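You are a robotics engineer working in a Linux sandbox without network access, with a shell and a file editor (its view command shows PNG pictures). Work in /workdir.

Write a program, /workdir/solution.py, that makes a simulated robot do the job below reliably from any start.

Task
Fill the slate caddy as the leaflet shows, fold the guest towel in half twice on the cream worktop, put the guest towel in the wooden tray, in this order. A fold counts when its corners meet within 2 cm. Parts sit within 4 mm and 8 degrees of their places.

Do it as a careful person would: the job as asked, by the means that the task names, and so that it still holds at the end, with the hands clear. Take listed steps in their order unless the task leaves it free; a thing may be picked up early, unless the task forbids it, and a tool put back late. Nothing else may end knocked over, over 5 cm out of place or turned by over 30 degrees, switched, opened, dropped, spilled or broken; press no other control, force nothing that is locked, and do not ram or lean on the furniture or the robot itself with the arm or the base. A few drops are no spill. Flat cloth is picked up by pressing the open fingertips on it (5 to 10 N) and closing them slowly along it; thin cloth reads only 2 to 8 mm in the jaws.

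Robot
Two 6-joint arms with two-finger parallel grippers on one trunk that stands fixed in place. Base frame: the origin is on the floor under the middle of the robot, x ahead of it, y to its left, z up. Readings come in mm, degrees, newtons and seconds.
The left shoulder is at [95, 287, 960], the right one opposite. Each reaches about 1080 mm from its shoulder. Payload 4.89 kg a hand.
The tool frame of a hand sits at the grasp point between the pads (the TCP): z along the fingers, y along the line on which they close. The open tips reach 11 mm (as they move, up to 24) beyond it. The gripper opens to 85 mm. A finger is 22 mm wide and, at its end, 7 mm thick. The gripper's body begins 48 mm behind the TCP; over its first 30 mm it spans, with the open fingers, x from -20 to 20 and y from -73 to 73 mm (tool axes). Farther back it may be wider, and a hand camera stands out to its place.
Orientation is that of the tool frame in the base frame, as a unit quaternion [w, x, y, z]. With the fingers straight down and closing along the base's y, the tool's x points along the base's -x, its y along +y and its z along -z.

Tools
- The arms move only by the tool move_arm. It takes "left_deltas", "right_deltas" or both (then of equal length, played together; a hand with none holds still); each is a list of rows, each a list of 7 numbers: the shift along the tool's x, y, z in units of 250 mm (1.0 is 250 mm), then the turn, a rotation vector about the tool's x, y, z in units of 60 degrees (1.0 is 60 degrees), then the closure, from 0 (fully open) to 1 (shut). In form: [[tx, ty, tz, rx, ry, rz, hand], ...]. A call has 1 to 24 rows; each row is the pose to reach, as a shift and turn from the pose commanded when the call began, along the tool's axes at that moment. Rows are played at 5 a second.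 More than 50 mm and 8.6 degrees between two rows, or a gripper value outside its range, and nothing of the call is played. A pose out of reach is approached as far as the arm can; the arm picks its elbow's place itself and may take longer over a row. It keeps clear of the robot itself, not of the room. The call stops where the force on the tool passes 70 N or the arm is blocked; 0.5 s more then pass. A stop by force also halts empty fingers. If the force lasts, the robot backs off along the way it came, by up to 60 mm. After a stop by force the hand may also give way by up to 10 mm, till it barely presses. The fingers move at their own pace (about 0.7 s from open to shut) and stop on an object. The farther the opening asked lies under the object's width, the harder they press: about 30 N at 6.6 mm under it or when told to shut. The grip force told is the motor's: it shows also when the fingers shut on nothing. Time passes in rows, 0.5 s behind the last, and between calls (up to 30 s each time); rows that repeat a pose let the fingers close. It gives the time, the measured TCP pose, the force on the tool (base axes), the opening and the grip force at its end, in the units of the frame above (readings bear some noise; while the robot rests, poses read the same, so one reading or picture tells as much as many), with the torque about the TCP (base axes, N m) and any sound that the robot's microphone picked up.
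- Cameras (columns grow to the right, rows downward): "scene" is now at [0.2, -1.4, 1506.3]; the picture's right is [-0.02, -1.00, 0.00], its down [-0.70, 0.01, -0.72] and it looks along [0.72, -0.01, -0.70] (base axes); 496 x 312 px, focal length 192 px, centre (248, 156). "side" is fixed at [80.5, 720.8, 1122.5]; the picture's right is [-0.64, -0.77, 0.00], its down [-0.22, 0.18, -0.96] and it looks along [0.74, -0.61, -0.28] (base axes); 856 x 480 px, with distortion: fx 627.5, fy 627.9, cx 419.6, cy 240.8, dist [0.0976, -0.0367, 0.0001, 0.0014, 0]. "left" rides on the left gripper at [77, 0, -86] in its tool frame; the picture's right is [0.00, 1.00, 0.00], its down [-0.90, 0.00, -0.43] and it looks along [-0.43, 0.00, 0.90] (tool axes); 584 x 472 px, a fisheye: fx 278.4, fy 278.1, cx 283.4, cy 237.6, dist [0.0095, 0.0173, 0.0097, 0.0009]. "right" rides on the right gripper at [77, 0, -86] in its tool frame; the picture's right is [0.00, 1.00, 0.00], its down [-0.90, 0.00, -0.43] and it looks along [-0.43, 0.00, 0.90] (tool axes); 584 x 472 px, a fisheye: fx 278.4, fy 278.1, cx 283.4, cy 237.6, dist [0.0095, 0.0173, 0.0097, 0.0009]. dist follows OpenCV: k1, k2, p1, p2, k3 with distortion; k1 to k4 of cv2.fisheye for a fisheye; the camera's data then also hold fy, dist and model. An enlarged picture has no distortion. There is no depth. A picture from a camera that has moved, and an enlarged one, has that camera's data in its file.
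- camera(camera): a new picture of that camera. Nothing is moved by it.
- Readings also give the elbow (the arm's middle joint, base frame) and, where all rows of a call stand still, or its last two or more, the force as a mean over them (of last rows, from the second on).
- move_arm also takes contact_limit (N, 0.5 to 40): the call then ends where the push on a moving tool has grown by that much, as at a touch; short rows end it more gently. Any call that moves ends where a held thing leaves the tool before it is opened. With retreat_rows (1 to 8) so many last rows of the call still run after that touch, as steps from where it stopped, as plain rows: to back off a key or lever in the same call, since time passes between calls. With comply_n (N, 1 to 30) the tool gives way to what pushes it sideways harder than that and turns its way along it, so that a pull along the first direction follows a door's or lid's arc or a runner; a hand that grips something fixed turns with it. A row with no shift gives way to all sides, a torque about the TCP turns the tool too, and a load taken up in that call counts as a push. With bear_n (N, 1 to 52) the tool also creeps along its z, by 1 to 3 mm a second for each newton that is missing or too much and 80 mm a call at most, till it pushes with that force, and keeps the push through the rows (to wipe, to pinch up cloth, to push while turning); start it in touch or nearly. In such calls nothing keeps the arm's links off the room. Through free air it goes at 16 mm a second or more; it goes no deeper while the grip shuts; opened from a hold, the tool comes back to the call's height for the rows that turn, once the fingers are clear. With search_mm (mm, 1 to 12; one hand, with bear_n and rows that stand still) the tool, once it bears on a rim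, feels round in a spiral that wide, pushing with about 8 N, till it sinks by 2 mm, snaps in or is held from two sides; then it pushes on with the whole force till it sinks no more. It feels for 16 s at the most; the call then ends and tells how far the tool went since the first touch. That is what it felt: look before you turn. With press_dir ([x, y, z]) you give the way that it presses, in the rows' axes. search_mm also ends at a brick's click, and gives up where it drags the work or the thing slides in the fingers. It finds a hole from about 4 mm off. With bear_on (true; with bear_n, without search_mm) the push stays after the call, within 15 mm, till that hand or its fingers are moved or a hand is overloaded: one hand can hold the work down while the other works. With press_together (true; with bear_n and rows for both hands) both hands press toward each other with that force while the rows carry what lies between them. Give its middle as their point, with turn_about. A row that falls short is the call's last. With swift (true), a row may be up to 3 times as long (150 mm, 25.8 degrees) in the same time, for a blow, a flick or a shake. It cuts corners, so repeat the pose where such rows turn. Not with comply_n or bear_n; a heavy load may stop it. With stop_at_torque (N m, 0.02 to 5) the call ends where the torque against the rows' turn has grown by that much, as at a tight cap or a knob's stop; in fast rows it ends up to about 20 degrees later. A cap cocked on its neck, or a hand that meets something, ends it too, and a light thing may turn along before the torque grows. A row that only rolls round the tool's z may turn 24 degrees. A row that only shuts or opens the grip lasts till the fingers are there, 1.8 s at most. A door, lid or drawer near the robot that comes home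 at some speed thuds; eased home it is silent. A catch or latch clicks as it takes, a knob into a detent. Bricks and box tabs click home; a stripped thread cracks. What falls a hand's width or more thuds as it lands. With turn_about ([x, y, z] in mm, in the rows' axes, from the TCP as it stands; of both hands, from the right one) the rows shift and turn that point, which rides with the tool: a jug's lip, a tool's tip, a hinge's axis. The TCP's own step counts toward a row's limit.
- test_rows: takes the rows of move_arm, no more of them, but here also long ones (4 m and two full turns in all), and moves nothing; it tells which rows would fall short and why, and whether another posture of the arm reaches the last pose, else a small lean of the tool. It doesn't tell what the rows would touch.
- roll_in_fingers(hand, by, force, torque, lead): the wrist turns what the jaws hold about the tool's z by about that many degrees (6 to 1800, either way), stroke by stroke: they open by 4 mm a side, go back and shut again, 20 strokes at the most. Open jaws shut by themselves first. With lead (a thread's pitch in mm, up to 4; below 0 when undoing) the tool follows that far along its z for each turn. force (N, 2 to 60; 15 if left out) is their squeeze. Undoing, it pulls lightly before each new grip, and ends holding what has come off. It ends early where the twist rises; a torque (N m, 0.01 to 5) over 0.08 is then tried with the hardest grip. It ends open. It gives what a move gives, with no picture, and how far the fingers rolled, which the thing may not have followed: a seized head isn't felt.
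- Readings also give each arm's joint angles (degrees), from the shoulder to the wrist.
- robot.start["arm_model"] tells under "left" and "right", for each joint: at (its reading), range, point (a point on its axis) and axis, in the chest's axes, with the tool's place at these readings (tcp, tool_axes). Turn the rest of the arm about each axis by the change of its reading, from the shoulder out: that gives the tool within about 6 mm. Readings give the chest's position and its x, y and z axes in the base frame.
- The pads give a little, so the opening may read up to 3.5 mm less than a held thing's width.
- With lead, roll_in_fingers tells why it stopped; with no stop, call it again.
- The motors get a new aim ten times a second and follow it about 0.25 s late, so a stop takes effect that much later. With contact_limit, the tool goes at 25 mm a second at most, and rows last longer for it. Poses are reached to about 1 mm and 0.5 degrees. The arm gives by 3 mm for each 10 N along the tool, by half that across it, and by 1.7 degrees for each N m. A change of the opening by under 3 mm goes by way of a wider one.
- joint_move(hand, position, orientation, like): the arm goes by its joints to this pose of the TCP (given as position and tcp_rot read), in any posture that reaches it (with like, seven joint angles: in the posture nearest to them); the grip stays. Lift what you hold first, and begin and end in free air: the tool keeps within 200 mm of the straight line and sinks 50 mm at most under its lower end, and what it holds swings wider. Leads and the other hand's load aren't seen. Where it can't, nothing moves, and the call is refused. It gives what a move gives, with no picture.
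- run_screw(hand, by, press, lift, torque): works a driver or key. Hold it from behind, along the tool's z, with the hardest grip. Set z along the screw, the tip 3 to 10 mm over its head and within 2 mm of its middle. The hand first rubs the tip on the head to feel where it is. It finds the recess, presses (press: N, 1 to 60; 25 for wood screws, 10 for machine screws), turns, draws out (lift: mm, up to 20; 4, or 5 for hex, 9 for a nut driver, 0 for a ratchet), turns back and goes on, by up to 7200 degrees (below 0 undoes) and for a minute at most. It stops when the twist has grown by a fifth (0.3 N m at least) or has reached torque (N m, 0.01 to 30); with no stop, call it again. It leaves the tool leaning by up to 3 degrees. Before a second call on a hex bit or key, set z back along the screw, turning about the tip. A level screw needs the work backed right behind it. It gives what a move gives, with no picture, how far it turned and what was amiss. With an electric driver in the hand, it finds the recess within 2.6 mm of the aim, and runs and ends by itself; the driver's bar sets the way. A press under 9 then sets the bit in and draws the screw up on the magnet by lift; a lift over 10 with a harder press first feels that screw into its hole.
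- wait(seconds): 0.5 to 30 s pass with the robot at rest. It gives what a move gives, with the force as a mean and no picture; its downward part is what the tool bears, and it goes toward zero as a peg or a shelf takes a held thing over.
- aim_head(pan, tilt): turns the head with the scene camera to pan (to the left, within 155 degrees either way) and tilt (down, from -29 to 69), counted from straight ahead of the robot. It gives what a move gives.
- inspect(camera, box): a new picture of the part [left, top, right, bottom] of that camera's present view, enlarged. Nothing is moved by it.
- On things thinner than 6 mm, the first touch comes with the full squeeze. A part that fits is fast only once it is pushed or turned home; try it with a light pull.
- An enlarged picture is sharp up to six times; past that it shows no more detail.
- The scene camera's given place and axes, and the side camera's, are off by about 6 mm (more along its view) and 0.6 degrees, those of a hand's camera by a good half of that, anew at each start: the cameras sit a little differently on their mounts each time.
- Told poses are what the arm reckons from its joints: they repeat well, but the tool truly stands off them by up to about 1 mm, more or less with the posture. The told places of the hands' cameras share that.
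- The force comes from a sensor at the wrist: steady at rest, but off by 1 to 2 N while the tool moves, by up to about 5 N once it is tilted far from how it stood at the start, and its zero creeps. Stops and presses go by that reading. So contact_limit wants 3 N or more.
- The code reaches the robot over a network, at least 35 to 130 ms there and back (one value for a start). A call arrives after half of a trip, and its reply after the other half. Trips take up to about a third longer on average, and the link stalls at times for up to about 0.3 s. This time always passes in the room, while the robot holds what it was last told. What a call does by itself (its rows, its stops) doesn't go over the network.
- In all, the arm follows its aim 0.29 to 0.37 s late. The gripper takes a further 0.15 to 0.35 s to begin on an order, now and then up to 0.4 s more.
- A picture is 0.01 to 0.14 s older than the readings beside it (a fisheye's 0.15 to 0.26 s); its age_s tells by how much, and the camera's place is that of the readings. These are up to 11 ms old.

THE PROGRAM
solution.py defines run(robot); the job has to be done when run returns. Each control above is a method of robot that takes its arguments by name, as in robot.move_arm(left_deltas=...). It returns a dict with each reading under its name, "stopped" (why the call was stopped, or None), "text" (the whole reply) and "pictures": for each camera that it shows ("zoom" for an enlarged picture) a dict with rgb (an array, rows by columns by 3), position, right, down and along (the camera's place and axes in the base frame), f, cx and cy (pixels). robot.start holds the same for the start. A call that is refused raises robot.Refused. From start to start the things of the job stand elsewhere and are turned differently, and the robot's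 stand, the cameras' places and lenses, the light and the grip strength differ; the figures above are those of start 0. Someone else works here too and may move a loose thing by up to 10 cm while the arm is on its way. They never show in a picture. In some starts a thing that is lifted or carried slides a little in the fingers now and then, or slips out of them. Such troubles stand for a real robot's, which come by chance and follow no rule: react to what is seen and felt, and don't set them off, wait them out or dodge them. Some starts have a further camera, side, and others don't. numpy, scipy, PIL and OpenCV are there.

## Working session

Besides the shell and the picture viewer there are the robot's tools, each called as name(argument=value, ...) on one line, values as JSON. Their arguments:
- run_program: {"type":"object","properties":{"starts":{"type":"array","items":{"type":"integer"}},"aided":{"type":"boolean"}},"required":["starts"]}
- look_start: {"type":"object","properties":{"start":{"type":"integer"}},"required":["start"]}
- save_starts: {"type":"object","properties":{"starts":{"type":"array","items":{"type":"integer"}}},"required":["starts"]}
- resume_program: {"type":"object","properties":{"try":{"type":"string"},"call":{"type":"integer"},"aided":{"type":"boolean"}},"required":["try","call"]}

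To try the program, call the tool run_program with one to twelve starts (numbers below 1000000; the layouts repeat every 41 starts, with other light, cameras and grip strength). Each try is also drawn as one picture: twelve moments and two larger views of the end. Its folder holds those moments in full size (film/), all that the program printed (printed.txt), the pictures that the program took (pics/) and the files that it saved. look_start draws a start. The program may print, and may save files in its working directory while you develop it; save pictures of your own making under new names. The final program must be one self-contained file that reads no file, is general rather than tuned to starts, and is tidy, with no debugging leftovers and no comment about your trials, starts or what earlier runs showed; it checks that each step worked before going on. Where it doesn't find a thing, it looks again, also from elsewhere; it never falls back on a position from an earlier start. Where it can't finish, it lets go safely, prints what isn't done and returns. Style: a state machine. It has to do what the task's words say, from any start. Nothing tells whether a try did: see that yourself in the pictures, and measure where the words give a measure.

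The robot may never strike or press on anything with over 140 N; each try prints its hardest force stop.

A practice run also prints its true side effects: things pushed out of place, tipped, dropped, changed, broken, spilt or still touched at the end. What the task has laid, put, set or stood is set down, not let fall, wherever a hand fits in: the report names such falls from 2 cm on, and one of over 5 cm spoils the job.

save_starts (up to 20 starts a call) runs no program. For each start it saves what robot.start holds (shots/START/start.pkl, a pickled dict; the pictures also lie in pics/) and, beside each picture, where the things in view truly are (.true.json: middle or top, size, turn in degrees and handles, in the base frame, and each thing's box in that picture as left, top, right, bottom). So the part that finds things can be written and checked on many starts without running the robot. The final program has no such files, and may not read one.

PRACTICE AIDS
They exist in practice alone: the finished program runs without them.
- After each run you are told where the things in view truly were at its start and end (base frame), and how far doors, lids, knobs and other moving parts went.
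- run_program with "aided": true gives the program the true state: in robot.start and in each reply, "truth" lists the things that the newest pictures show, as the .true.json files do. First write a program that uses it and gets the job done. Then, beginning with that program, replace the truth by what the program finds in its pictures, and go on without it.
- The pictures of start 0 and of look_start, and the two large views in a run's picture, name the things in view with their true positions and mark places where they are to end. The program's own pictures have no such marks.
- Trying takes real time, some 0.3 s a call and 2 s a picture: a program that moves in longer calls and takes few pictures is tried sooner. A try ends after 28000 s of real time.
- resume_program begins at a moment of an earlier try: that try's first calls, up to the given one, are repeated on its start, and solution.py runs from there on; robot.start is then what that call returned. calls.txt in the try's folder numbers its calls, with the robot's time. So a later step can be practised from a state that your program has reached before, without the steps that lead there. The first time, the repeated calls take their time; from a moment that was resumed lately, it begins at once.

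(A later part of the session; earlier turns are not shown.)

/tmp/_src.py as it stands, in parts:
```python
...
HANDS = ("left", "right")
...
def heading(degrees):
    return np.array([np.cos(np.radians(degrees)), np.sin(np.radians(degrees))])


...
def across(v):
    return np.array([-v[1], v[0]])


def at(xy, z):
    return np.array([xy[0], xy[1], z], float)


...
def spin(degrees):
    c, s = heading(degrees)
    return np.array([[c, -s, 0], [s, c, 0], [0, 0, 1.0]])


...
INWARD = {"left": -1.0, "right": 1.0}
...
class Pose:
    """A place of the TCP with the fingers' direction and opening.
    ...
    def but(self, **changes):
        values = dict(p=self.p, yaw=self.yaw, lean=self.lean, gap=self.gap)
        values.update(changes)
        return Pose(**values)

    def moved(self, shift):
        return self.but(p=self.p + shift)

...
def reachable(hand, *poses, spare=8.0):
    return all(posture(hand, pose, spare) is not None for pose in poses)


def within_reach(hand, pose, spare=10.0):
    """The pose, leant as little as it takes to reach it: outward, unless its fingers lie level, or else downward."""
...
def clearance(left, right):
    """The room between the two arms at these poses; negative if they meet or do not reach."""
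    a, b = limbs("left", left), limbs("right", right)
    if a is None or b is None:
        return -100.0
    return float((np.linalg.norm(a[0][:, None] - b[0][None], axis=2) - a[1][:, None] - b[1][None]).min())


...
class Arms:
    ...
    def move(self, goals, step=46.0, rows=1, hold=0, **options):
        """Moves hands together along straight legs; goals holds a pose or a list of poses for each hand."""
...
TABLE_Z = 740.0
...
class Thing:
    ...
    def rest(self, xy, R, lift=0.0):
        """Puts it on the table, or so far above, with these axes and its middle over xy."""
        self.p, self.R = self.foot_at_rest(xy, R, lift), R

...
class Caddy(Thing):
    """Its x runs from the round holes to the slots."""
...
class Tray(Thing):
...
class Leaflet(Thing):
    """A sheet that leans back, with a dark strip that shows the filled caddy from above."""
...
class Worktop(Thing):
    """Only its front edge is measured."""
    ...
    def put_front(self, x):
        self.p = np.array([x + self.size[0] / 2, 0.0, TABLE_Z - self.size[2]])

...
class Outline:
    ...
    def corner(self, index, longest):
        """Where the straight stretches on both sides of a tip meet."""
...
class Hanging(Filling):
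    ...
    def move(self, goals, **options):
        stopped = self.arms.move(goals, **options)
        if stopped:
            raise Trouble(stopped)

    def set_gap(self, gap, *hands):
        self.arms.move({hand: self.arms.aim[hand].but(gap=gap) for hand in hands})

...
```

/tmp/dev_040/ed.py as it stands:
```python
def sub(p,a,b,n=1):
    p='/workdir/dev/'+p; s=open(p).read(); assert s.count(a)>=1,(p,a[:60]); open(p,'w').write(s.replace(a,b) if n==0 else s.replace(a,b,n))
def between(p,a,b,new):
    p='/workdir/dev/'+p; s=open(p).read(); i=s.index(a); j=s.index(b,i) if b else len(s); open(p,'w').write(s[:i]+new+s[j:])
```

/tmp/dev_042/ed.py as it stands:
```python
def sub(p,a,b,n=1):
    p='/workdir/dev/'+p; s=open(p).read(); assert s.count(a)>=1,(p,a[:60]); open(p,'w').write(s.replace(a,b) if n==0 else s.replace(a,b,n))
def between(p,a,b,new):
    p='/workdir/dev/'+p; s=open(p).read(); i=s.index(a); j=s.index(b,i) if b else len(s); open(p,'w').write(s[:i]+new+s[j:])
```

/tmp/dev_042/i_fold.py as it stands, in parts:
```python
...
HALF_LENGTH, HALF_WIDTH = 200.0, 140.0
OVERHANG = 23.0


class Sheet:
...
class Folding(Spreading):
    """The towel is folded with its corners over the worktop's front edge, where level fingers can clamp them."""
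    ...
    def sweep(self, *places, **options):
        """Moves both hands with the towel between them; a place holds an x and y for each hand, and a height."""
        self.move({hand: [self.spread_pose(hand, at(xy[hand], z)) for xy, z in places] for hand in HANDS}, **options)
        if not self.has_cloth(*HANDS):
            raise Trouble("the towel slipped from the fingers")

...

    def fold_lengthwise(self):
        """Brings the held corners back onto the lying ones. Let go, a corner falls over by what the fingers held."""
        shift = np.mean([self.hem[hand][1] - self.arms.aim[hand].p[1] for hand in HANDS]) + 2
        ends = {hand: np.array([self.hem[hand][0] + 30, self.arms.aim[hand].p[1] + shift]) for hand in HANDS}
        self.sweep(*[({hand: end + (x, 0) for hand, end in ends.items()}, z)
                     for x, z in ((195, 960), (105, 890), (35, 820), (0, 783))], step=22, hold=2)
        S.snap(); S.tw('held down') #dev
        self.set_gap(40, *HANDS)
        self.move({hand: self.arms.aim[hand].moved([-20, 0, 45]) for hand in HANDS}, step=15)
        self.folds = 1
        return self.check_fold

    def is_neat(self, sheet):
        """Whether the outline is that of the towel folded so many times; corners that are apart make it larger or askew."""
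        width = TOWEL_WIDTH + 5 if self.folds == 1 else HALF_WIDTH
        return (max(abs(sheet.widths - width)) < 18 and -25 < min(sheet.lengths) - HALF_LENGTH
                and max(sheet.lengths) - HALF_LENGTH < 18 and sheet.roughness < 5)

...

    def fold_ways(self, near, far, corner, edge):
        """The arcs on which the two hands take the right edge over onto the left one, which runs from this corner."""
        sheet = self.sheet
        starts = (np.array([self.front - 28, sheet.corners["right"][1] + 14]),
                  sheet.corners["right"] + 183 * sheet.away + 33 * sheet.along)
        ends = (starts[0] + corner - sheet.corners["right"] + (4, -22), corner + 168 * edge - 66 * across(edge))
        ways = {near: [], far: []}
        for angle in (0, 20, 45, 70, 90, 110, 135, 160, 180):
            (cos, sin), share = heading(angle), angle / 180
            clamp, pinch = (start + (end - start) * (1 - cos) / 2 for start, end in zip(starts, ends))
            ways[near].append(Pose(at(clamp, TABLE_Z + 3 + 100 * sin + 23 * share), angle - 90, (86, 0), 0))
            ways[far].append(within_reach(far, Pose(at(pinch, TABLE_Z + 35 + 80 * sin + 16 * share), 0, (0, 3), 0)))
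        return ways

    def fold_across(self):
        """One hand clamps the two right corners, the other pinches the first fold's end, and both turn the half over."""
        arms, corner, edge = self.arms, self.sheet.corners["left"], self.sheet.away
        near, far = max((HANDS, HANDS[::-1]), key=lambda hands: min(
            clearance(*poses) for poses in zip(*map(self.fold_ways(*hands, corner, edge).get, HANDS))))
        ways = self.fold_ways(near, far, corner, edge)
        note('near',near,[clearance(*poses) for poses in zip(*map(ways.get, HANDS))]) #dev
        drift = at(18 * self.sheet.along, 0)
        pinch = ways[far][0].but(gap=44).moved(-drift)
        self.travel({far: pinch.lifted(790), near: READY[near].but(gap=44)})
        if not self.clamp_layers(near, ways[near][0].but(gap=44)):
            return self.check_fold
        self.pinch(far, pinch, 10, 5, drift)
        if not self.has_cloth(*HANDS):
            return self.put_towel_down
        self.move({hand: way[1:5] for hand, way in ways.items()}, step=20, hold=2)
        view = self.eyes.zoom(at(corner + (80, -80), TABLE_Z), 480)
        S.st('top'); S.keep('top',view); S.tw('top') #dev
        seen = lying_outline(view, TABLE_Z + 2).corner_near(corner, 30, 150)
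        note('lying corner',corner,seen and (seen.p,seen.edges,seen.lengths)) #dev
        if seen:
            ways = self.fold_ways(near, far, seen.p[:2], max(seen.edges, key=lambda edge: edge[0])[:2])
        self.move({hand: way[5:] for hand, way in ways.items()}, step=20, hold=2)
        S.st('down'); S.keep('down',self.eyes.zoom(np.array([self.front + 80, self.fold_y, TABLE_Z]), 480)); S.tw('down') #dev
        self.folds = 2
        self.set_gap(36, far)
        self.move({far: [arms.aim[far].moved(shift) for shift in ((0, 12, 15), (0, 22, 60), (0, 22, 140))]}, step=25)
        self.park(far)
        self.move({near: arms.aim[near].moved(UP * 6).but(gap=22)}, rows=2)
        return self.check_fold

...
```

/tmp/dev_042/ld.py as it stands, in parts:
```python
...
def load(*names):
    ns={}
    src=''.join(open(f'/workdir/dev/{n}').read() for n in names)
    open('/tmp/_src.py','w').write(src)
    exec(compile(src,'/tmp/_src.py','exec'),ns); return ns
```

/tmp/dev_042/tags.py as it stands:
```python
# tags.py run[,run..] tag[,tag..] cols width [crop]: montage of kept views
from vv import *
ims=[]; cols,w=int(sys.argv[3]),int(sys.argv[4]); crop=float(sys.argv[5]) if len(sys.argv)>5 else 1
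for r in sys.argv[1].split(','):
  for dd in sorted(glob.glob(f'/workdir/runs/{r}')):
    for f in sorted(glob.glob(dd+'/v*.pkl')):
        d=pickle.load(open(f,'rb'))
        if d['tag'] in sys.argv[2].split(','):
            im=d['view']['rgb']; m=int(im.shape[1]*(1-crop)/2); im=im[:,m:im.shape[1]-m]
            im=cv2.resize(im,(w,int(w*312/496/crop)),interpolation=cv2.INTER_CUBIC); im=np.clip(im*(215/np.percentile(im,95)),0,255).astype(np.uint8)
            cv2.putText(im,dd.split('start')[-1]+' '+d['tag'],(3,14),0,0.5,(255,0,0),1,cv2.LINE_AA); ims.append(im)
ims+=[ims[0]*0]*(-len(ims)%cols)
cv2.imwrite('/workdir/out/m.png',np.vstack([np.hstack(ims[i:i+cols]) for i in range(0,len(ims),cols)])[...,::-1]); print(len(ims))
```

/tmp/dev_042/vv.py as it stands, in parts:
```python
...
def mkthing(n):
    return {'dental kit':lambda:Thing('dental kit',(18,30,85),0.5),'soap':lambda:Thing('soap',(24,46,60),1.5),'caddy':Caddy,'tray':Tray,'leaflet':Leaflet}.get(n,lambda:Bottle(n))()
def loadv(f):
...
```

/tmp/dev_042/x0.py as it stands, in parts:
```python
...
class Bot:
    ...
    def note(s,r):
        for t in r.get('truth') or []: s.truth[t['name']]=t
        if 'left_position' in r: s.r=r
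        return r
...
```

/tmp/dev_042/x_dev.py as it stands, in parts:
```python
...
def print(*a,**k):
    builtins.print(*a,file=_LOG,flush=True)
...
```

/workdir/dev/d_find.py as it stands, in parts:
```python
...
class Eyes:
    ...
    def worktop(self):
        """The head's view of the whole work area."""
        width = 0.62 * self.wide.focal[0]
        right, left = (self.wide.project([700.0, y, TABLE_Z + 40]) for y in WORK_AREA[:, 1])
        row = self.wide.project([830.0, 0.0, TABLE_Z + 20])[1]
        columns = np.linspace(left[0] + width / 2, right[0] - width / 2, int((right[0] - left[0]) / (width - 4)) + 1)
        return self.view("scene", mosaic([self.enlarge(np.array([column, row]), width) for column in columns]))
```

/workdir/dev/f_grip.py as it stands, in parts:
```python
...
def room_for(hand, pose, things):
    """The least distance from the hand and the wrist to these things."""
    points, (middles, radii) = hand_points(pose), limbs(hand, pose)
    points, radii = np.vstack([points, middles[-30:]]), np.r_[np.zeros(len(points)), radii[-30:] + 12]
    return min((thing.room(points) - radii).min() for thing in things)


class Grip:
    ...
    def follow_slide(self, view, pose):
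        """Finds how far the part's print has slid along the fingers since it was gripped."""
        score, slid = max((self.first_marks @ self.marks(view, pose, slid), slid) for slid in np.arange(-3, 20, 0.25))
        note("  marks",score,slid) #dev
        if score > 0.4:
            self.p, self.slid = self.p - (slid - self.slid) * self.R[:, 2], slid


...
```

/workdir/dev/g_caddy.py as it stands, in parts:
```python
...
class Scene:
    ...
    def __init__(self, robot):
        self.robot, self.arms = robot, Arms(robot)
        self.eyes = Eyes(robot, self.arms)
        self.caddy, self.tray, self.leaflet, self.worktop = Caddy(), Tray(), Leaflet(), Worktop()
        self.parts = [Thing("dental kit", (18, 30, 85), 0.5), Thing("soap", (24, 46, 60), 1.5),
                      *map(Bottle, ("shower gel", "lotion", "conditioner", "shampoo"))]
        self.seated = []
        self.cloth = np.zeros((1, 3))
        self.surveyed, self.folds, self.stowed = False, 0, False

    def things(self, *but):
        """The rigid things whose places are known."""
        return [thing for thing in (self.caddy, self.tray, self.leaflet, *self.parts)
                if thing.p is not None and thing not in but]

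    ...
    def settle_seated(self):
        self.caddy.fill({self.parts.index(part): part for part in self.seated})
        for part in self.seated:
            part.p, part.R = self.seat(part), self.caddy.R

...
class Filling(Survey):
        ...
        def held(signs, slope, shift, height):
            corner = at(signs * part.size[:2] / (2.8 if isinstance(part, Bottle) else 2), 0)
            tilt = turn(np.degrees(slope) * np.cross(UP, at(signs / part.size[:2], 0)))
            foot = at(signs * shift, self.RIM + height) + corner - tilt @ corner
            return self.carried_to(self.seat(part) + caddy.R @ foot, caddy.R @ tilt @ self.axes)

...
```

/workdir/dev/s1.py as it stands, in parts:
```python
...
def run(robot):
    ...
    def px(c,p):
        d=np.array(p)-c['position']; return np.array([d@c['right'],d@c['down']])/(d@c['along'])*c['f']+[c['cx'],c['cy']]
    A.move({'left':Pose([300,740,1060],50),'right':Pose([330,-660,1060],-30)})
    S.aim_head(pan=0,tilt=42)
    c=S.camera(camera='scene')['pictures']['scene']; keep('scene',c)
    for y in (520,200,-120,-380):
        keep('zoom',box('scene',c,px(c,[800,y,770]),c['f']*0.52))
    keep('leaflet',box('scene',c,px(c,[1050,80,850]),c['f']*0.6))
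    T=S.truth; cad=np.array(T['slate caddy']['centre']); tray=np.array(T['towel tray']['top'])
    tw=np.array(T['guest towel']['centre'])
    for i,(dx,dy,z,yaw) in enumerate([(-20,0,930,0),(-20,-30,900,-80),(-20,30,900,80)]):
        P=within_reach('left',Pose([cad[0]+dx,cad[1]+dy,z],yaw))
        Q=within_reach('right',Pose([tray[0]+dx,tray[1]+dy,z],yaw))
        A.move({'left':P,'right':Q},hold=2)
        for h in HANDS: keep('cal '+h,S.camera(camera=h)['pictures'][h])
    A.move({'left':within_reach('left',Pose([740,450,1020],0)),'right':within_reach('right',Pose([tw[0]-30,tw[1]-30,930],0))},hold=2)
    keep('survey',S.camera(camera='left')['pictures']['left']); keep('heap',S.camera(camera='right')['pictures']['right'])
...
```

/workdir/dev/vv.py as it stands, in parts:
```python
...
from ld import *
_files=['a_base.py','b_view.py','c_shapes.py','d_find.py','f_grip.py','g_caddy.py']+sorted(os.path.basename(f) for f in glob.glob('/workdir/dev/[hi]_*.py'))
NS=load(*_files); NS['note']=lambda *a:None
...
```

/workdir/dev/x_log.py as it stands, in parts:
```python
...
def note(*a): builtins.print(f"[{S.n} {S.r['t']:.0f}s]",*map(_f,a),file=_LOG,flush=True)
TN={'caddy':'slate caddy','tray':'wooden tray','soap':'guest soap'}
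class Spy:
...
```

```bash
cd /workdir; python3 - <<'E'
import sys; sys.path.insert(0,'dev')
import os; os.chdir('dev')
from ed import *
sub('f_grip.py','        if score > 0.4:\n','        if score > 0.6 and abs(slid - self.slid) > 1.6:\n')
E
dev/py dev/tags.py '040_start19,040_start24,040_start27,040_start38' 'top,down,sheet2' 6 300 0.75; cat dev/folds.py; cat dev/h_spread.py | sed -n '1,150p'
```

```text
18
# folds.py run: true corner gaps at each stage
import sys,re,glob,numpy as np
for f in sorted(glob.glob(f'/workdir/runs/{sys.argv[1]}*/log.txt')):
    out=[]; st=''
    for l in open(f):
        if 'STATE' in l: st=l.split()[-1]
        m=re.search(r'towel (sheet|held down|laid|down) (\[\[.*\]\]) open (\S+)',l)
        if '] ears' in l: out.append('\n   ears '+l.split('ears')[1].strip())
        if m and m[1]=='sheet':
            C=np.array(eval(m[2].replace(' ',',')),float)
            if float(m[3])>0.38:
                prs=[(0,1),(3,2)]; d=[(C[a]-C[b])*(1 if C[a][2]>C[b][2] else -1) for a,b in prs]; d=d if C[0][1]>C[3][1] else d[::-1]
                out.append('F1 '+' '.join(f'({x[0]:.0f},{x[1]:.0f})' for x in d))
            else:
                C=C[np.argsort(C[:,2])]; D=C-C[0]
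                out.append(('T ' if st=='check_tray' else 'F2 ')+''.join(f'({x[0]:.0f},{x[1]:.0f})' for x in D[1:])+f' z{D[3,2]:.0f} max{max(np.hypot(*(a-b)[:2]) for a in C for b in C):.0f}')
    print(f.split('/')[-2],' | '.join(out))


# ----------------------------------------------------------------------------
# States: picking the towel up and taking its next corner in the air
# ----------------------------------------------------------------------------

HANG_Z = 1255.0
WATCH_WAYS, WATCH_HEIGHTS = (10.0, 42.0, 74.0, 105.0), (HANG_Z - 90, HANG_Z - 220)
TWO_LAYERS = 7.0
OTHER = {"left": "right", "right": "left"}


class Hanging(Filling):
    """One hand lets the towel hang from a corner, and the other takes the next corner along the short edge."""

    holder, flap = "right", None
    tried_spots, misses = (), 0

    @property
    def front(self):
        return self.worktop.front

    @property
    def free_strip(self):
        """The right and the left bound of the bare worktop between the tray and the caddy."""
        corners = np.array([(-0.5, -0.5, 0), (-0.5, 0.5, 0), (0.5, -0.5, 0), (0.5, 0.5, 0)])
        return (self.tray.world(corners * self.tray.size)[:, 1].max(),
                self.caddy.world(corners * self.caddy.size)[:, 1].min())

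    @property
    def fold_y(self):
        right, left = self.free_strip
        return min(right + TOWEL_WIDTH / 2 + 45, (right + left) / 2)

    def has_cloth(self, *hands):
        return all(self.arms.aim[hand].gap == 0 and self.arms.width(hand) > 1.2 for hand in hands)

    def move(self, goals, **options):
        stopped = self.arms.move(goals, **options)
        if stopped:
            raise Trouble(stopped)

    def set_gap(self, gap, *hands):
        self.arms.move({hand: self.arms.aim[hand].but(gap=gap) for hand in hands})

    def pinch(self, hand, pose, press, rows, drift=0.0):
        """Presses the open fingers on the cloth under the pose and shuts them along it; a drift keeps one in place."""
        arms = self.arms
        arms.move({hand: pose.lifted(TABLE_Z + 8)}, contact_limit=4)
        arms.move({hand: arms.aim[hand].moved(drift).but(gap=0)}, rows=rows, bear_n=press,
                  press_dir=(arms.aim[hand].R.T @ -UP).tolist())
        S.st('pinch') #dev

    def pinch_pose(self, spot, closing):
        """The nearer hand, and its pose over this spot of cloth with the fingers closing along this way."""
        hand = "right" if dist(spot, ARM_BASE["right"][:2]) < 50 + dist(spot, ARM_BASE["left"][:2]) else "left"
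        pose = Pose(at(spot, TABLE_Z + 10), unwound(hand, spot, bearing(closing) - 90, 180), gap=50)
        return hand, within_reach(hand, pose).lifted(805)

    def tip_pose(self, tip):
        return self.pinch_pose((tip.p + 14 * tip.inward)[:2], across(tip.inward))

    def is_free(self, pose):
        points = hand_points(pose.lifted(TABLE_Z + 24))
        return pose.p[0] > self.front + 10 and all(thing.room(points).min() > 3 for thing in self.things())

    def pinch_up(self, hand, pose):
        """Pinches the cloth under the pose and lifts it a little. Returns whether it is held."""
        now = self.arms.aim[hand]
        pose = pose.but(yaw=now.yaw + wrap(pose.yaw - now.yaw, 180))
        self.move({hand: [pose.lifted(850), pose]})
        self.pinch(hand, pose, 7, 3)
        self.move({hand: self.arms.aim[hand].moved(UP * 40)}, step=20)
        if not self.has_cloth(hand):
            self.set_gap(50, hand)
            return False
        self.take_up(hand)
        return True

    def take_up(self, hand):
        """Notes that this hand has begun to lift the towel."""
        self.holder, self.folds, self.stowed, self.tried_spots, self.misses = hand, 0, False, (), 0

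    def was_tried(self, spot):
        return any(dist(spot[:2], other[:2]) < 30 for other in self.tried_spots)

    def pick_towel(self):
        """Pinches the towel at a sharp, free tip that is far from its bulk and in easy reach."""
        view = self.overlook()
        outline = lying_outline(view, TABLE_Z + 10)
        S.keep('heap',view); S.tw('heap') #dev
        tips = [outline.tip(index, 30) for index in outline.tips(30, 135)]
        tips = [tip for tip in tips if self.is_free(self.tip_pose(tip)[1]) and not self.was_tried(tip.p)]
        if not tips:
            return self.pull_towel_out
        bulk = outline.points.mean(axis=0)
        tip = max(tips, key=lambda tip: dist(tip.p, bulk) - max(tip.angle, 85) - dist(tip.p, ARM_BASE["right"]) / 4)
        hand, pose = self.tip_pose(tip)
        self.travel({hand: within_reach(hand, pose.lifted(880))})
        view = self.eyes.hand(hand)
        outline = lying_outline(view, TABLE_Z + 10)
        S.keep('heap close',view) #dev
        close = min((outline.tip(index, 30) for index in outline.tips(30, 150)),
                    key=lambda other: dist(other.p, tip.p), default=None)
        note('tip',tip.p,tip.angle,close and (close.p,close.angle),'nearest true',min(dist(c[:2],(close or tip).p[:2]) for c in S.own())) #dev
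        self.tried_spots += (tip.p,)
        if close is None or dist(close.p, tip.p) > 35 or self.tip_pose(close)[0] != hand:
            return self.pick_towel
        return self.raise_towel if self.pinch_up(*self.tip_pose(close)) else self.pick_towel

    def pull_towel_out(self):
        """Takes a towel that offers no free corner by its middle, to lay it out anew."""
        view = self.overlook()
        flat = lying_outline(view, TABLE_Z + 15).flat.astype(np.float32)
        S.keep('heap',view); S.tw('to pull out') #dev
        (x0, y0), (x1, y1) = flat.min(axis=0), flat.max(axis=0)
        spots = sorted(np.mgrid[max(x0, self.front + 25):x1:12, y0:y1:12].reshape(2, -1).T,
                       key=lambda spot: -cv2.pointPolygonTest(flat, spot.tolist(), True))
        for spot in spots[:60]:
            hand, pose = self.pinch_pose(spot, heading(90))
            in_tray = np.all(np.abs(self.tray.own(pose.p)[:2]) < self.tray.size[:2] / 2 - 45)
            if (in_tray or self.is_free(pose)) and not self.was_tried(spot):
                self.tried_spots += (spot,)
                self.travel({hand: within_reach(hand, pose.lifted(880))})
                return self.drop_towel if self.pinch_up(hand, pose) else self.pull_towel_out
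        self.tried_spots = ()
        raise Trouble("the towel cannot be pinched where it lies")

    def hanging_pose(self, hand, yaw):
        right, left = self.free_strip
        p = np.array([self.front + 75, min(left - 90, 20 if hand == "left" else max(right + 60, -150)), HANG_Z])
        return within_reach(hand, Pose(p, outward(hand, p), gap=0)).but(yaw=yaw)

    def raise_towel(self):
        hand, now = self.holder, self.arms.aim[self.holder]
        top = self.hanging_pose(hand, now.yaw)
        self.move({hand: [within_reach(hand, now.toward(top, 0.5).lifted(1030)), top]}, step=35)
        return self.seek_flap

    def go_round(self, pose, **options):
        """Takes the free hand to the pose on an arc round the hanging towel."""
        free, axis = OTHER[self.holder], self.arms.aim[self.holder].p[:2]
        now = self.arms.aim[free]
        steps = int(abs(pose.yaw - now.yaw) / 36) + 1
        way = [now.toward(pose, k / steps) for k in range(1, steps)]
        way = [step.but(p=at(axis + 200 * unit(step.p[:2] - axis), step.p[2])) for step in way]
        self.move({free: way + [pose]}, **options)

    def watch_corners(self, way, z):
        """Looks level at the hanging towel. Returns the camera's place and the side corners, once they are at rest."""
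```

View /workdir/out/m.png

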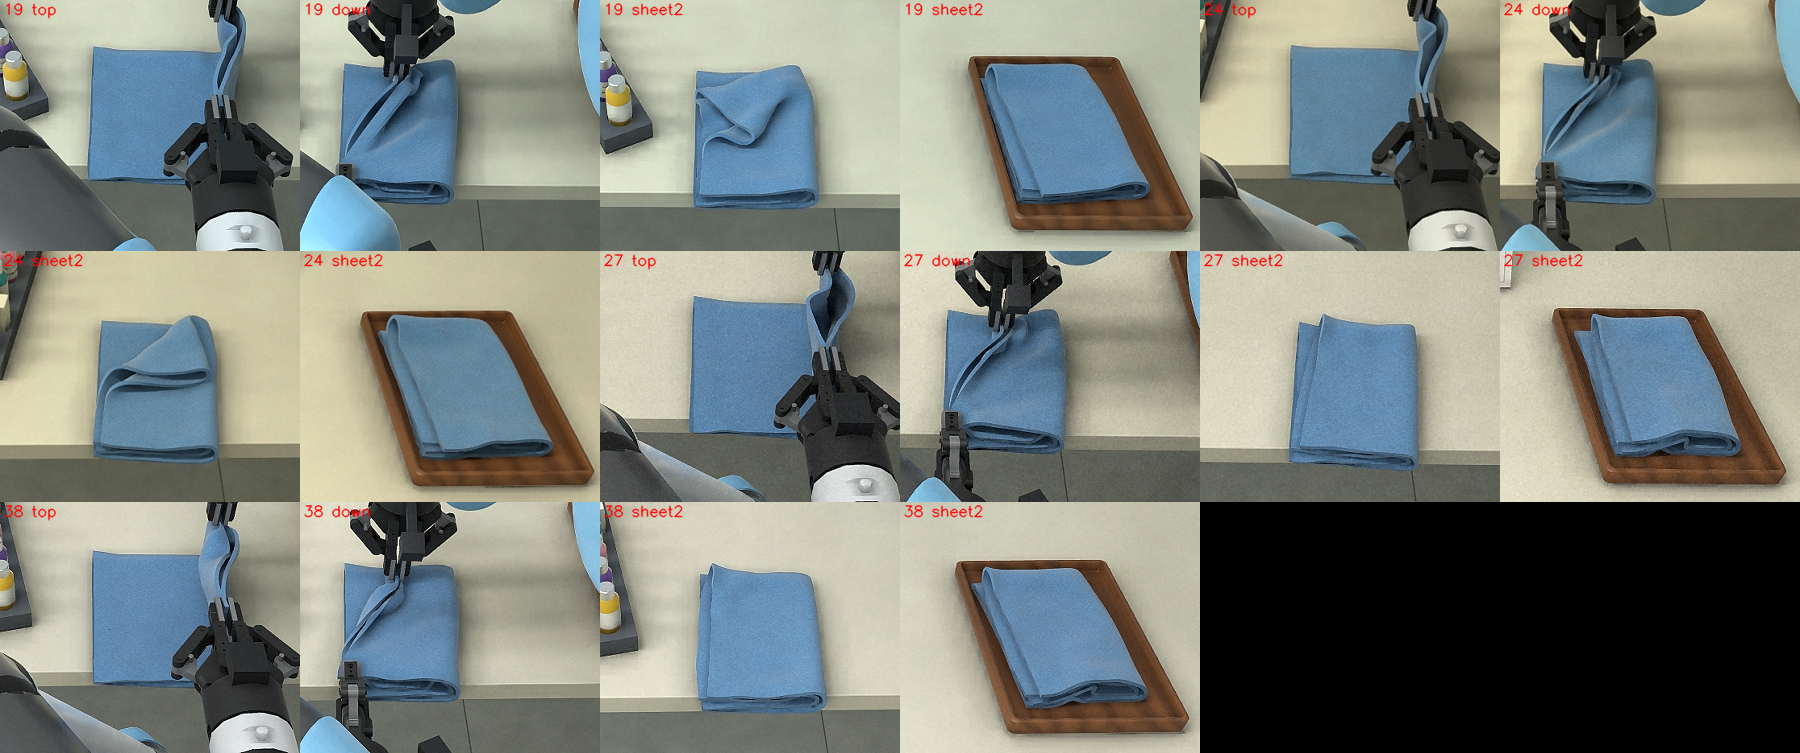

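```bash
cd /workdir/dev; python3 - <<'E'
from ed import *
f='i_fold.py'
between(f,'    def fold_lengthwise(self','        self.sweep(*[({hand: end + (x, 0)','''    def fold_lengthwise(self):
        """Brings the held corners back onto the lying ones. Let go, a corner falls over by what the fingers held.

        The upper layer is turned a little to the left, since the inner layer of the second fold comes out longer.
        """
        shift = np.mean([self.hem[hand][1] - self.arms.aim[hand].p[1] for hand in HANDS]) + 6
        ends = {hand: np.array([self.hem[hand][0] + 31 - 2.5 * INWARD[hand], self.arms.aim[hand].p[1] + shift])
                for hand in HANDS}
''')
between(f,'    def fold_ways(self','    def fold_across(self','''    def fold_ways(self, near, far, corner, edge, bow=0.0):
        """The arcs on which the two hands take the right edge over onto the left one, which runs from this corner.

        The far hand bows by so many degrees as it comes down, so that the edge that it holds lies over.
        """
        sheet = self.sheet
        starts = (np.array([self.front - 28, sheet.corners["right"][1] + 14]),
                  sheet.corners["right"] + 183 * sheet.away + 33 * sheet.along)
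        ends = (starts[0] + corner - sheet.corners["right"] + (2, -19),
                corner + 170 * edge - (66 - bow / 2) * across(edge))
        ways = {near: [], far: []}
        for angle in (0, 20, 45, 70, 90, 110, 135, 160, 180):
            (cos, sin), share = heading(angle), angle / 180
            clamp, pinch = (start + (end - start) * (1 - cos) / 2 for start, end in zip(starts, ends))
            lean = (0, 7 * (1 - share) - bow * max(0.0, -cos))
            ways[near].append(Pose(at(clamp, TABLE_Z + 3 + 100 * sin + 23 * share), angle - 90, (86, 0), 0))
            ways[far].append(within_reach(far, Pose(at(pinch, TABLE_Z + 35 + 80 * sin + 14 * share), 0, lean, 0)))
        return ways

    def fold_room(self, near, far, bow):
        """The least room that the arms have from each other and from the things in the second fold."""
        ways = self.fold_ways(near, far, self.sheet.corners["left"], self.sheet.away, bow)
        last = [within_reach(far, ways[far][-1].moved(shift).but(gap=26)) for shift in FAR_RELEASE]
        pairs = [{near: a, far: b} for a, b in zip(ways[near] + ways[near][-1:] * len(last), ways[far] + last)]
        return min([clearance(*map(pair.get, HANDS)) for pair in pairs] + [room_for(far, pose, self.things()) for pose in last])

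''')
between(f,'        near, far = max((HANDS, HANDS[::-1])','        drift = at(18','''        near, far, bow = max(((*hands, bow) for hands in (HANDS, HANDS[::-1]) for bow in (36, 24, 12, 0)),
                             key=lambda choice: min(self.fold_room(*choice), 8.0) + choice[2] / 12)
        ways = self.fold_ways(near, far, corner, edge, bow)
        note('near',near,'bow',bow,self.fold_room(near,far,bow)) #dev
''')
sub(f,'max(seen.edges, key=lambda edge: edge[0])[:2])','max(seen.edges, key=lambda edge: edge[0])[:2], bow)')
sub(f,'''        self.set_gap(36, far)
        self.move({far: [arms.aim[far].moved(shift) for shift in ((0, 12, 15), (0, 22, 60), (0, 22, 140))]}, step=25)
''','''        self.set_gap(26, far)
        self.move({far: [within_reach(far, arms.aim[far].moved(shift)) for shift in FAR_RELEASE[1:]]}, step=25)
''')
sub(f,'''OVERHANG = 23.0
''','''OVERHANG = 23.0
FAR_RELEASE = ((0, 0, 0), (0, 22, 20), (0, 42, 60), (0, 42, 140))
''')
sub(f,'sheet.roughness < 5)','sheet.roughness < 6)')
E
cat > /tmp/fr.py <<'E'
from vv import *
import re
class Fake: pass
for f in sorted(glob.glob('/workdir/shots/*/pics/000_scene.true.json'),key=lambda f:int(f.split('/')[3]))[:41]:
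    import json; T={t['name']:t for t in (lambda d:d if isinstance(d,list) else d['things'])(json.load(open(f)))}
    J=Folding.__new__(Folding); J.caddy,J.tray,J.leaflet,J.worktop=Caddy(),Tray(),Leaflet(),Worktop()
    J.parts=[mkthing(n) for n in ('dental kit','soap','shower gel','lotion','conditioner','shampoo')]; J.seated=list(J.parts)
    if 'slate caddy' not in T or 'towel tray' not in T: print('skip',f); continue
    c=T['slate caddy']; t=T['towel tray']; tc=t.get('centre') or t.get('top')
    J.caddy.rest(c['centre'][:2],spin(c['yaw']+90)); J.tray.rest(tc[:2],spin(0)); J.worktop.put_front(tc[0]-175); J.settle_seated()
    s=Fake(); s.corners={'left':np.array([J.front-23,J.fold_y+136]),'right':np.array([J.front-23,J.fold_y-136])}; s.away=np.array([1.,0]); s.along=np.array([0,1.]); J.sheet=s
    ch=[(*h,b) for h in (HANDS,HANDS[::-1]) for b in (36,24,12,0)]; r=[J.fold_room(*c) for c in ch]
    k=max(range(8),key=lambda k:min(r[k],8)+ch[k][2]/12)
    print(f.split('/')[3],round(J.fold_y),ch[k][0],ch[k][2],np.round(r).astype(int))
E
cd ..; ls shots/0/pics | head -3; dev/py /tmp/fr.py
```

```text
000_left.json
000_left.png
000_left.true.json
0 -59 left 36 [  74   90   95   97 -100 -100 -100 -100]
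1 -159 left 36 [  65   85   95   97 -100 -100 -100 -100]
2 -59 left 36 [  72   90   95   97 -100 -100 -100 -100]
3 -159 left 36 [  14   39   60   80 -100 -100 -100 -100]
4 -59 left 36 [  74   90   95   97 -100 -100 -100 -100]
5 -9 left 36 [-100 -100 -100 -100 -100 -100 -100 -100]
6 -59 left 36 [  74   90   95   97 -100 -100 -100 -100]
7 -9 left 36 [-100 -100 -100 -100 -100 -100 -100 -100]
8 -59 left 36 [  17   40   63   82 -100 -100 -100 -100]
9 -59 left 36 [  62   82   95   97 -100 -100 -100 -100]
10 -59 left 36 [  14   38   63   82 -100 -100 -100 -100]
11 -159 left 36 [  79   90   95   97 -100 -100 -100 -100]
12 -59 left 36 [  53   72   93   97 -100 -100 -100 -100]
13 41 right 36 [-100 -100 -100 -100   83   90   95   97]
14 -159 left 36 [  22   47   74   93 -100 -100 -100 -100]
15 -159 left 36 [  16   41   64   83 -100 -100 -100 -100]
16 41 right 36 [-100 -100 -100 -100   73   90   95   97]
17 41 right 36 [-100 -100 -100 -100   15   39   60   80]
18 -159 left 36 [  71   90   95   97 -100 -100 -100 -100]
19 -109 left 36 [  20   46   66   85 -100 -100 -100 -100]
20 -159 left 36 [  84   90   95   97 -100 -100 -100 -100]
21 -59 left 36 [  67   87   95   97 -100 -100 -100 -100]
22 -159 left 36 [  84   90   95   97 -100 -100 -100 -100]
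23 41 right 36 [-100 -100 -100 -100   73   90   95   97]
24 -159 left 36 [  43   65   91   97 -100 -100 -100 -100]
25 -159 left 36 [  84   90   95   97 -100 -100 -100 -100]
26 -159 left 36 [  25   49   75   91 -100 -100 -100 -100]
27 -159 left 36 [  84   90   95   97 -100 -100 -100 -100]
28 -59 left 36 [  57   75   95   97 -100 -100 -100 -100]
29 -159 left 36 [  36   58   84   97 -100 -100 -100 -100]
30 -159 left 36 [  84   90   95   97 -100 -100 -100 -100]
31 -159 left 36 [  84   90   95   97 -100 -100 -100 -100]
32 -159 left 36 [  84   90   95   97 -100 -100 -100 -100]
33 -109 left 36 [  83   90   95   97 -100 -100 -100 -100]
34 41 right 36 [-100 -100 -100 -100   84   90   95   97]
35 -59 left 36 [  84   90   95   97 -100 -100 -100 -100]
36 -9 left 36 [-100 -100 -100 -100 -100 -100 -100 -100]
37 -159 left 36 [  84   90   95   97 -100 -100 -100 -100]
38 -159 left 36 [  25   50   77   95 -100 -100 -100 -100]
39 -159 left 36 [  33   55   80   97 -100 -100 -100 -100]
40 -9 left 36 [-100 -100 -100 -100 -100 -100 -100 -100]
```

```bash
cd /workdir; cat > /tmp/fr2.py <<'E'
from vv import *
class Fake: pass
J=Folding.__new__(Folding); J.worktop=Worktop()
for front in (595,645):
  J.worktop.put_front(front)
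  for fy in range(-50,45,10):
    s=Fake(); s.corners={'left':np.array([J.front-23,fy+136]),'right':np.array([J.front-23,fy-136])}; s.away=np.array([1.,0]); s.along=np.array([0,1.]); J.sheet=s
    o=[]
    for near,far in (HANDS,HANDS[::-1]):
        w=J.fold_ways(near,far,s.corners['left'],s.away,36)
        o.append((near,[k for k,p in enumerate(w[near]) if not reachable(near,p,spare=0)],[k for k,p in enumerate(w[far]) if not reachable(far,p,spare=0)]))
    print(front,fy,o)
E
dev/py /tmp/fr2.py; grep -h "near\|top l\|down l" runs/040_start7/log.txt | cut -c1-200; sed -n '150,412p' dev/h_spread.py
```

```text
595 -50 [('left', [], []), ('right', [0, 1, 2], [])]
595 -40 [('left', [], []), ('right', [0, 1], [])]
595 -30 [('left', [], []), ('right', [0, 1], [])]
595 -20 [('left', [8], []), ('right', [0, 1], [])]
595 -10 [('left', [8], []), ('right', [0, 1], [])]
595 0 [('left', [7, 8], []), ('right', [0, 1], [])]
595 10 [('left', [7, 8], []), ('right', [0], [])]
595 20 [('left', [7, 8], []), ('right', [0], [])]
595 30 [('left', [7, 8], []), ('right', [], [])]
595 40 [('left', [6, 7, 8], []), ('right', [], [])]
645 -50 [('left', [], []), ('right', [0, 1], [])]
645 -40 [('left', [], []), ('right', [0], [])]
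645 -30 [('left', [], []), ('right', [0], [])]
645 -20 [('left', [], []), ('right', [0], [])]
645 -10 [('left', [], []), ('right', [], [])]
645 0 [('left', [], []), ('right', [], [])]
645 10 [('left', [], []), ('right', [], [])]
645 20 [('left', [], []), ('right', [], [])]
645 30 [('left', [8], []), ('right', [], [])]
645 40 [('left', [8], []), ('right', [], [])]
[151 223s] tip [816.5 -140.8 750.0] 57.3 [[803.9 -137.5 750.0] 83.7] nearest true 2.92
[234 383s] near left [112.8 106.6 99.7 96.0 94.1 93.4 96.9 103.5 -100.0]
[243 405s] top l [569, -11, 854] F[0.5, -3.0, 1.3] w4.7 r [744, -29, 858] F[0.3, 0.2, -0.3] w7.1
[244 409s] down l [572, 119, 766] F[0.9, -3.4, 2.3] w4.7 r [736, 61, 792] F[-1.2, 0.6, 2.7] w7.1
        """Looks level at the hanging towel. Returns the camera's place and the side corners, once they are at rest."""
        free, top = OTHER[self.holder], self.arms.aim[self.holder].p
        ahead = heading(way * INWARD[free])
        self.go_round(Pose(at(top[:2] - 190 * ahead, z), way * INWARD[free], 68 * ahead), hold=2)
        before = []
        for _ in range(4):
            view = self.eyes.hand(free)
            corners = side_corners(hanging_outline(view, top), top)
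            S.keep('hang',view); S.nb(self,view,corners,way) #dev
            if not corners or any(dist(a.p, b.p) < 4 for a in corners for b in before):
                break
            before = corners
            self.arms.wait(0.5)
        return view.origin, corners

    def sight_flap(self, first_way, deepest):
        """Goes round the towel till views from two heights show the corner next to the held one, and returns it."""
        top = self.arms.aim[self.holder].p
        for way in sorted(WATCH_WAYS, key=lambda way: abs(way - first_way)):
            first, second = sorted(WATCH_HEIGHTS, key=lambda z: abs(z - self.arms.aim[OTHER[self.holder]].p[2]))
            eye, corners = self.watch_corners(way, first)
            if corners:
                other_eye, others = self.watch_corners(way, second)
                flaps = [Flap((eye, other_eye), (a, b)) for a in corners for b in others]
                for f in flaps: note('   flap',f.p-top,'d',dist(f.p,top),'doubt',f.doubt,'dir',bearing(f.edge),'slope',np.degrees(np.arcsin(f.edge[2])),'err',S.near(f.p)) #dev
                flaps = [flap for flap in flaps if flap.fits_under(top, deepest)]
                if flaps:
                    return max(flaps, key=lambda flap: flap.p[2])
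        return None

    def flap_pose(self, flap):
        """The free hand's pose with its fingers round the flap, or None if the flap is turned too far from it."""
        free, direction = OTHER[self.holder], bearing(flap.edge)
        gap = np.interp(dist(flap.p[:2], self.arms.aim[self.holder].p[:2]), (50, 70), (32, 46))
        for way in sorted(np.arange(0, 106, 5) * INWARD[free], key=lambda way: abs(wrap(way - direction))):
            pose = Pose(flap.p + 12 * UP, way, 66 * heading(way), gap)
            pose = pose.backed(-2).moved(10 * pose.R[:, 1] * (pose.R[:, 1] @ flap.edge))
            if abs(wrap(way - direction)) < 30 and reachable(free, pose, pose.backed(90)):
                return pose
        return None

    def turn_towel(self, turns):
        """Turns the hanging towel gently by the first of these angles that the wrist allows, and returns that angle."""
        hand, now = self.holder, self.arms.aim[self.holder]
        angle = next(angle for angle in (*turns, 0.0) if reachable(hand, now.but(yaw=now.yaw + angle), spare=0.0))
        shares = (1 - np.cos(np.linspace(0, np.pi, min(int(abs(angle) / 4.5) + 4, 25))[1:])) / 2
        self.arms.play({hand: [now.but(yaw=now.yaw + share * angle) for share in shares]})
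        return angle

    def seek_flap(self):
        """Turns the towel till the next corner stands out toward the free hand."""
        side, way, blanks = INWARD[OTHER[self.holder]], WATCH_WAYS[0], 0
        for _ in range(6):
            if blanks == 3 or not self.has_cloth(self.holder):
                break
            self.flap = self.sight_flap(way, 320 if blanks else 268)
            if self.flap is None:
                blanks += 1
                self.turn_towel((65.0, -150.0))
                way = side * self.arms.aim[OTHER[self.holder]].yaw
            elif self.flap_pose(self.flap):
                return self.take_flap
            else:
                direction = bearing(self.flap.edge)
                turns = [side * aim - direction + lap for aim in (25, 90) for lap in (-360, 0, 360)]
                way = (side * (direction + self.turn_towel(sorted(turns, key=abs))) + 110) % 180 - 20
        return self.drop_towel

    def take_flap(self):
        """Closes the free hand on the flap, and makes sure that it holds no more than that."""
        free, pose = OTHER[self.holder], self.flap_pose(self.flap)
        self.go_round(pose.backed(90))
        self.move({free: pose}, step=30)
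        self.set_gap(0, free)
        S.snap(); note('TAKE way',pose.yaw,'w',self.arms.width(free),'corner in tool',S.near(self.arms.aim[free].p,self.arms.aim[free].R)) #dev
        if not self.has_cloth(free) or self.arms.width(free) > TWO_LAYERS:
            self.move({free: [pose, pose.backed(100)]}, step=30)
            self.misses += 1
            if self.misses > 1:
                return self.drop_towel
            self.turn_towel((150.0, -150.0))
            return self.seek_flap
        self.holder = free
        return self.untwist_towel

    def drop_towel(self):
        """Draws the hanging towel in over the worktop's edge, so that its lowest corner trails flat, and lays it down."""
        arms = self.arms
        holding = [hand for hand in (self.holder, OTHER[self.holder]) if self.has_cloth(hand)][:1]
        for hand in HANDS:
            if hand not in holding:
                self.set_gap(46, hand)
                self.park(hand)
        for hand in holding:
            self.holder, (right, left) = hand, self.free_strip
            first, last = (right + 130, left - 120) if hand == "right" else (left - 140, right + 110)

            def pose(x, y, z):
                return within_reach(hand, Pose([self.front + x, y, z], outward(hand, (self.front + x, y)), gap=0))

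            lifted = within_reach(hand, arms.aim[hand].lifted(max(arms.aim[hand].p[2], 1000)))
            self.move({hand: [lifted, pose(-70, first, HANG_Z)]}, step=30, hold=6)
            top = arms.aim[hand].p
            view = self.eyes.zoom(top - 250 * UP, 900)
            length = np.clip(top[2] - hanging_outline(view, top).points[:, 2].min(), 260, 490)
            note('drop length',length,'true',top[2]-S.own()[:,2].min()); S.keep('drop',view) #dev
            height, pull = TABLE_Z + length - 125, 110 + 0.27 * length
            self.move({hand: [pose(-70, first, height), pose(pull, first, height),
                              pose(pull + 5, last, (height + 770) / 2), pose(180, last, 790)]}, step=25)
            self.set_gap(60, hand)
        self.folds = self.misses = 0
        return self.examine_towel


# ----------------------------------------------------------------------------
# States: laying the towel flat and taking it up by a short edge
# ----------------------------------------------------------------------------

SPREAD_Z = 1190.0
HEM_OVERHANG = 22.0


class Spreading(Hanging):
    """Corners are slid over the worktop's front edge, where the fingers can clamp them without rolling them."""

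    hem = None

    def spread_pose(self, hand, p, twist=90.0):
        """The pose at which the hand holds its corner with the towel hanging across the robot's view."""
        middle = outward(hand, p)
        return within_reach(hand, Pose(p, np.clip(twist * INWARD[hand], middle - 162, middle + 162), gap=0))

    def abreast(self, span, x=60.0, z=SPREAD_Z, twist=90.0):
        """Both hands' poses so far apart, x beyond the worktop's edge; the twist is that of the older grip."""
        return {hand: self.spread_pose(hand, [self.front + x, self.fold_y - span / 2 * INWARD[hand], z],
                                       90.0 if hand == self.holder else twist) for hand in HANDS}

    @property
    def span(self):
        return dist(self.arms.aim["left"].p, self.arms.aim["right"].p)

    def draw_taut(self, slack, twist=90.0):
        """Draws the held edge taut from this span on. Returns the towel's widths, from the top down."""
        self.move(self.abreast(slack, twist=twist), step=25, hold=3)
        for hand, span in zip(HANDS, (slack + 45, 370)):
            if self.arms.move({hand: self.abreast(span, twist=twist)[hand]}, contact_limit=3):
                break
        S.st('stretched %.0f'%self.span) #dev
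        if not self.has_cloth(*HANDS):
            raise Trouble("the towel slipped from the fingers")
        self.move(self.abreast(self.span - 6, twist=twist), step=15, hold=5)
        top = np.array([self.front + 60, self.fold_y, SPREAD_Z])
        view = self.eyes.zoom(top - 150 * UP, 720)
        S.keep('spread',view); S.tw('spread'); note('true ears',[S.near(self.arms.aim[h].p,self.arms.aim[h].R) for h in HANDS]) #dev
        points = hanging_outline(view, top, heading(0)).points
        levels = [points[abs(SPREAD_Z - depth - points[:, 2]) < 8, 1] for depth in range(45, 350, 50)]
        note('widths',twist,[np.ptp(l) if len(l) else 0 for l in levels]) #dev
        return np.array([np.ptp(level) if len(level) else 0.0 for level in levels])

    def untwist_towel(self):
        """Finds the twist of the older grip at which the towel hangs widest, and lays it down so."""
        widths = {}
        for twist in (90.0, 180.0, -90.0, -180.0):
            widths[twist] = self.draw_taut(175, twist)[2:].mean()
            if widths[twist] > 248:
                break
            self.move(self.abreast(165, twist=twist), step=25)
        else:
            twist = max(widths, key=widths.get)
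            self.draw_taut(175, twist)
        return self.lay_flat(twist)

    def lay_flat(self, twist=90.0):
        """Draws the towel in over the worktop's edge with both hands and lets it go."""
        span = self.span
        self.move(self.abreast(span, -35, SPREAD_Z, twist), step=15, hold=5)
        way = [self.abreast(span, x, z, twist) for x, z in ((-35, 1060), (80, 1060), (265, 985), (305, 800))]
        self.move({hand: [poses[hand] for poses in way] for hand in HANDS}, step=22, hold=1)
        self.set_gap(50, *HANDS)
        self.misses = 0
        return self.examine_towel

    def see_front(self, y):
        """The outline of the towel near the worktop's front edge."""
        view = self.eyes.zoom(np.array([self.front + 90, y, TABLE_Z]), 620)
        S.keep('lying',view); S.tw('lying') #dev
        return lying_outline(view, TABLE_Z + 3)

    def examine_towel(self):
        """Goes on from as far as the towel has been folded or laid out."""
        if self.folds:
            return self.check_fold
        corners = self.see_front(lying_outline(self.overlook(), TABLE_Z).flat[:, 1].mean()).flat_corners()
        note('flat corners',[(c.p[:2],c.angle,bearing(c.inward),S.near(c.p)) for c in corners]) #dev
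        for pair in permutations(corners, 2):
            if is_hem(*pair) and self.misses < 3:
                self.hem = {hand: corner.p[:2] for hand, corner in zip(HANDS, pair)}
                return self.slide_hem
        return self.pick_towel

    def slide(self, middle, away, goal, inset):
        """Presses open fingers on the cloth so far in from an edge's middle, and slides that to the goal, square."""
        spot = middle + inset * away
        hand = min(HANDS, key=lambda hand: dist(spot, ARM_BASE[hand][:2]))
        pose = within_reach(hand, Pose(at(spot, 795), bearing(away)))
        self.travel({hand: pose})
        self.arms.move({hand: pose.lifted(TABLE_Z + 5)}, contact_limit=5)
        now, shift = self.arms.aim[hand], goal + (inset, 0) - spot
        self.move({hand: now.moved(at(shift + 4 * unit(shift), 0)).but(yaw=0)}, step=12, rows=3, hold=1, bear_n=6,
                  press_dir=(now.R.T @ -UP).tolist())
        S.st('slid') #dev
        self.move({hand: self.arms.aim[hand].moved(UP * 40)}, step=20)

    def overhang(self, seen):
        """How far a corner is beyond the worktop's edge; as it droops, it seems farther out than it is."""
        beyond = self.front - seen[0]
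        return min(beyond, 0.8 * beyond)

    def slide_hem(self):
        """Slides the short edge over the worktop's edge, and checks that both corners overhang enough."""
        left, right = (np.array([self.front - self.overhang(p), p[1]]) for p in self.hem.values())
        self.slide((left + right) / 2, across(unit(right - left)), np.array([self.front - HEM_OVERHANG, self.fold_y]), 80)
        self.misses += 1
        self.park()
        outline = self.see_front(self.fold_y)
        corners = [outline.corner_near((self.front - 25, self.fold_y - TOWEL_WIDTH / 2 * INWARD[hand]), 40) for hand in HANDS]
        note('hem',[c and (c.p[:2],c.angle,self.overhang(c.p),S.near(c.p)) for c in corners]) #dev
        if None in corners or abs(dist(*(corner.p for corner in corners)) - TOWEL_WIDTH) > 14 or self.misses > 3:
            return self.examine_towel
        self.hem = {hand: corner.p[:2] for hand, corner in zip(HANDS, corners)}
        return self.clamp_hem if all(17 < self.overhang(p) < 30 for p in self.hem.values()) else self.slide_hem

    def reach_in(self, poses):
        """Brings open fingers from the front round what overhangs the worktop's edge."""
        before = {hand: within_reach(hand, pose.moved([-40, 0, 0])) for hand, pose in poses.items()}
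        self.move({hand: [within_reach(hand, pose.lifted(880)), pose] for hand, pose in before.items()})
        if self.arms.move(poses, contact_limit=8):
            note('clamp touched',[self.arms.aim[h].p-p.p for h,p in poses.items()]) #dev
            self.move({hand: self.arms.aim[hand].moved([-3, 0, 0]) for hand in poses})

    def clamp_hem(self):
        """The lower fingers lift the drooping corners and stay there while the upper ones come down on them."""
        aim = self.arms.aim
        self.travel({hand: READY[hand].but(gap=56) for hand in HANDS})
        self.reach_in({hand: Pose([self.front - max(3, self.overhang(p) - 18), p[1] + 14 * INWARD[hand], TABLE_Z + 12],
                                  90 * INWARD[hand], (55, 0), 56) for hand, p in self.hem.items()})
        self.move({hand: [aim[hand].moved(UP * 24), aim[hand].moved([-20, 0, 4]).but(gap=0)] for hand in HANDS},
                  rows=4, hold=4)
        S.snap(); S.st('clamp'); note('clamped',[S.near(aim[h].p,aim[h].R) for h in HANDS]) #dev
        if not self.has_cloth(*HANDS):
            return self.put_towel_down
        self.take_up("left")
        way = (((0, 0, 30), 52), ((50, 0, 120), 25), ((110, 0, 240), 0))
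        self.move({hand: [within_reach(hand, aim[hand].moved(shift).but(lean=(lean, 0))) for shift, lean in way]
                   for hand in HANDS}, step=25)
        return self.stretch_towel

    def stretch_towel(self):
        """Checks that the towel hangs flat from its short edge."""
        widths = self.draw_taut(220)
        if self.span < 225 or np.abs(widths - TOWEL_WIDTH).max() > 16:
            return self.lay_flat
        return self.lay_towel
```

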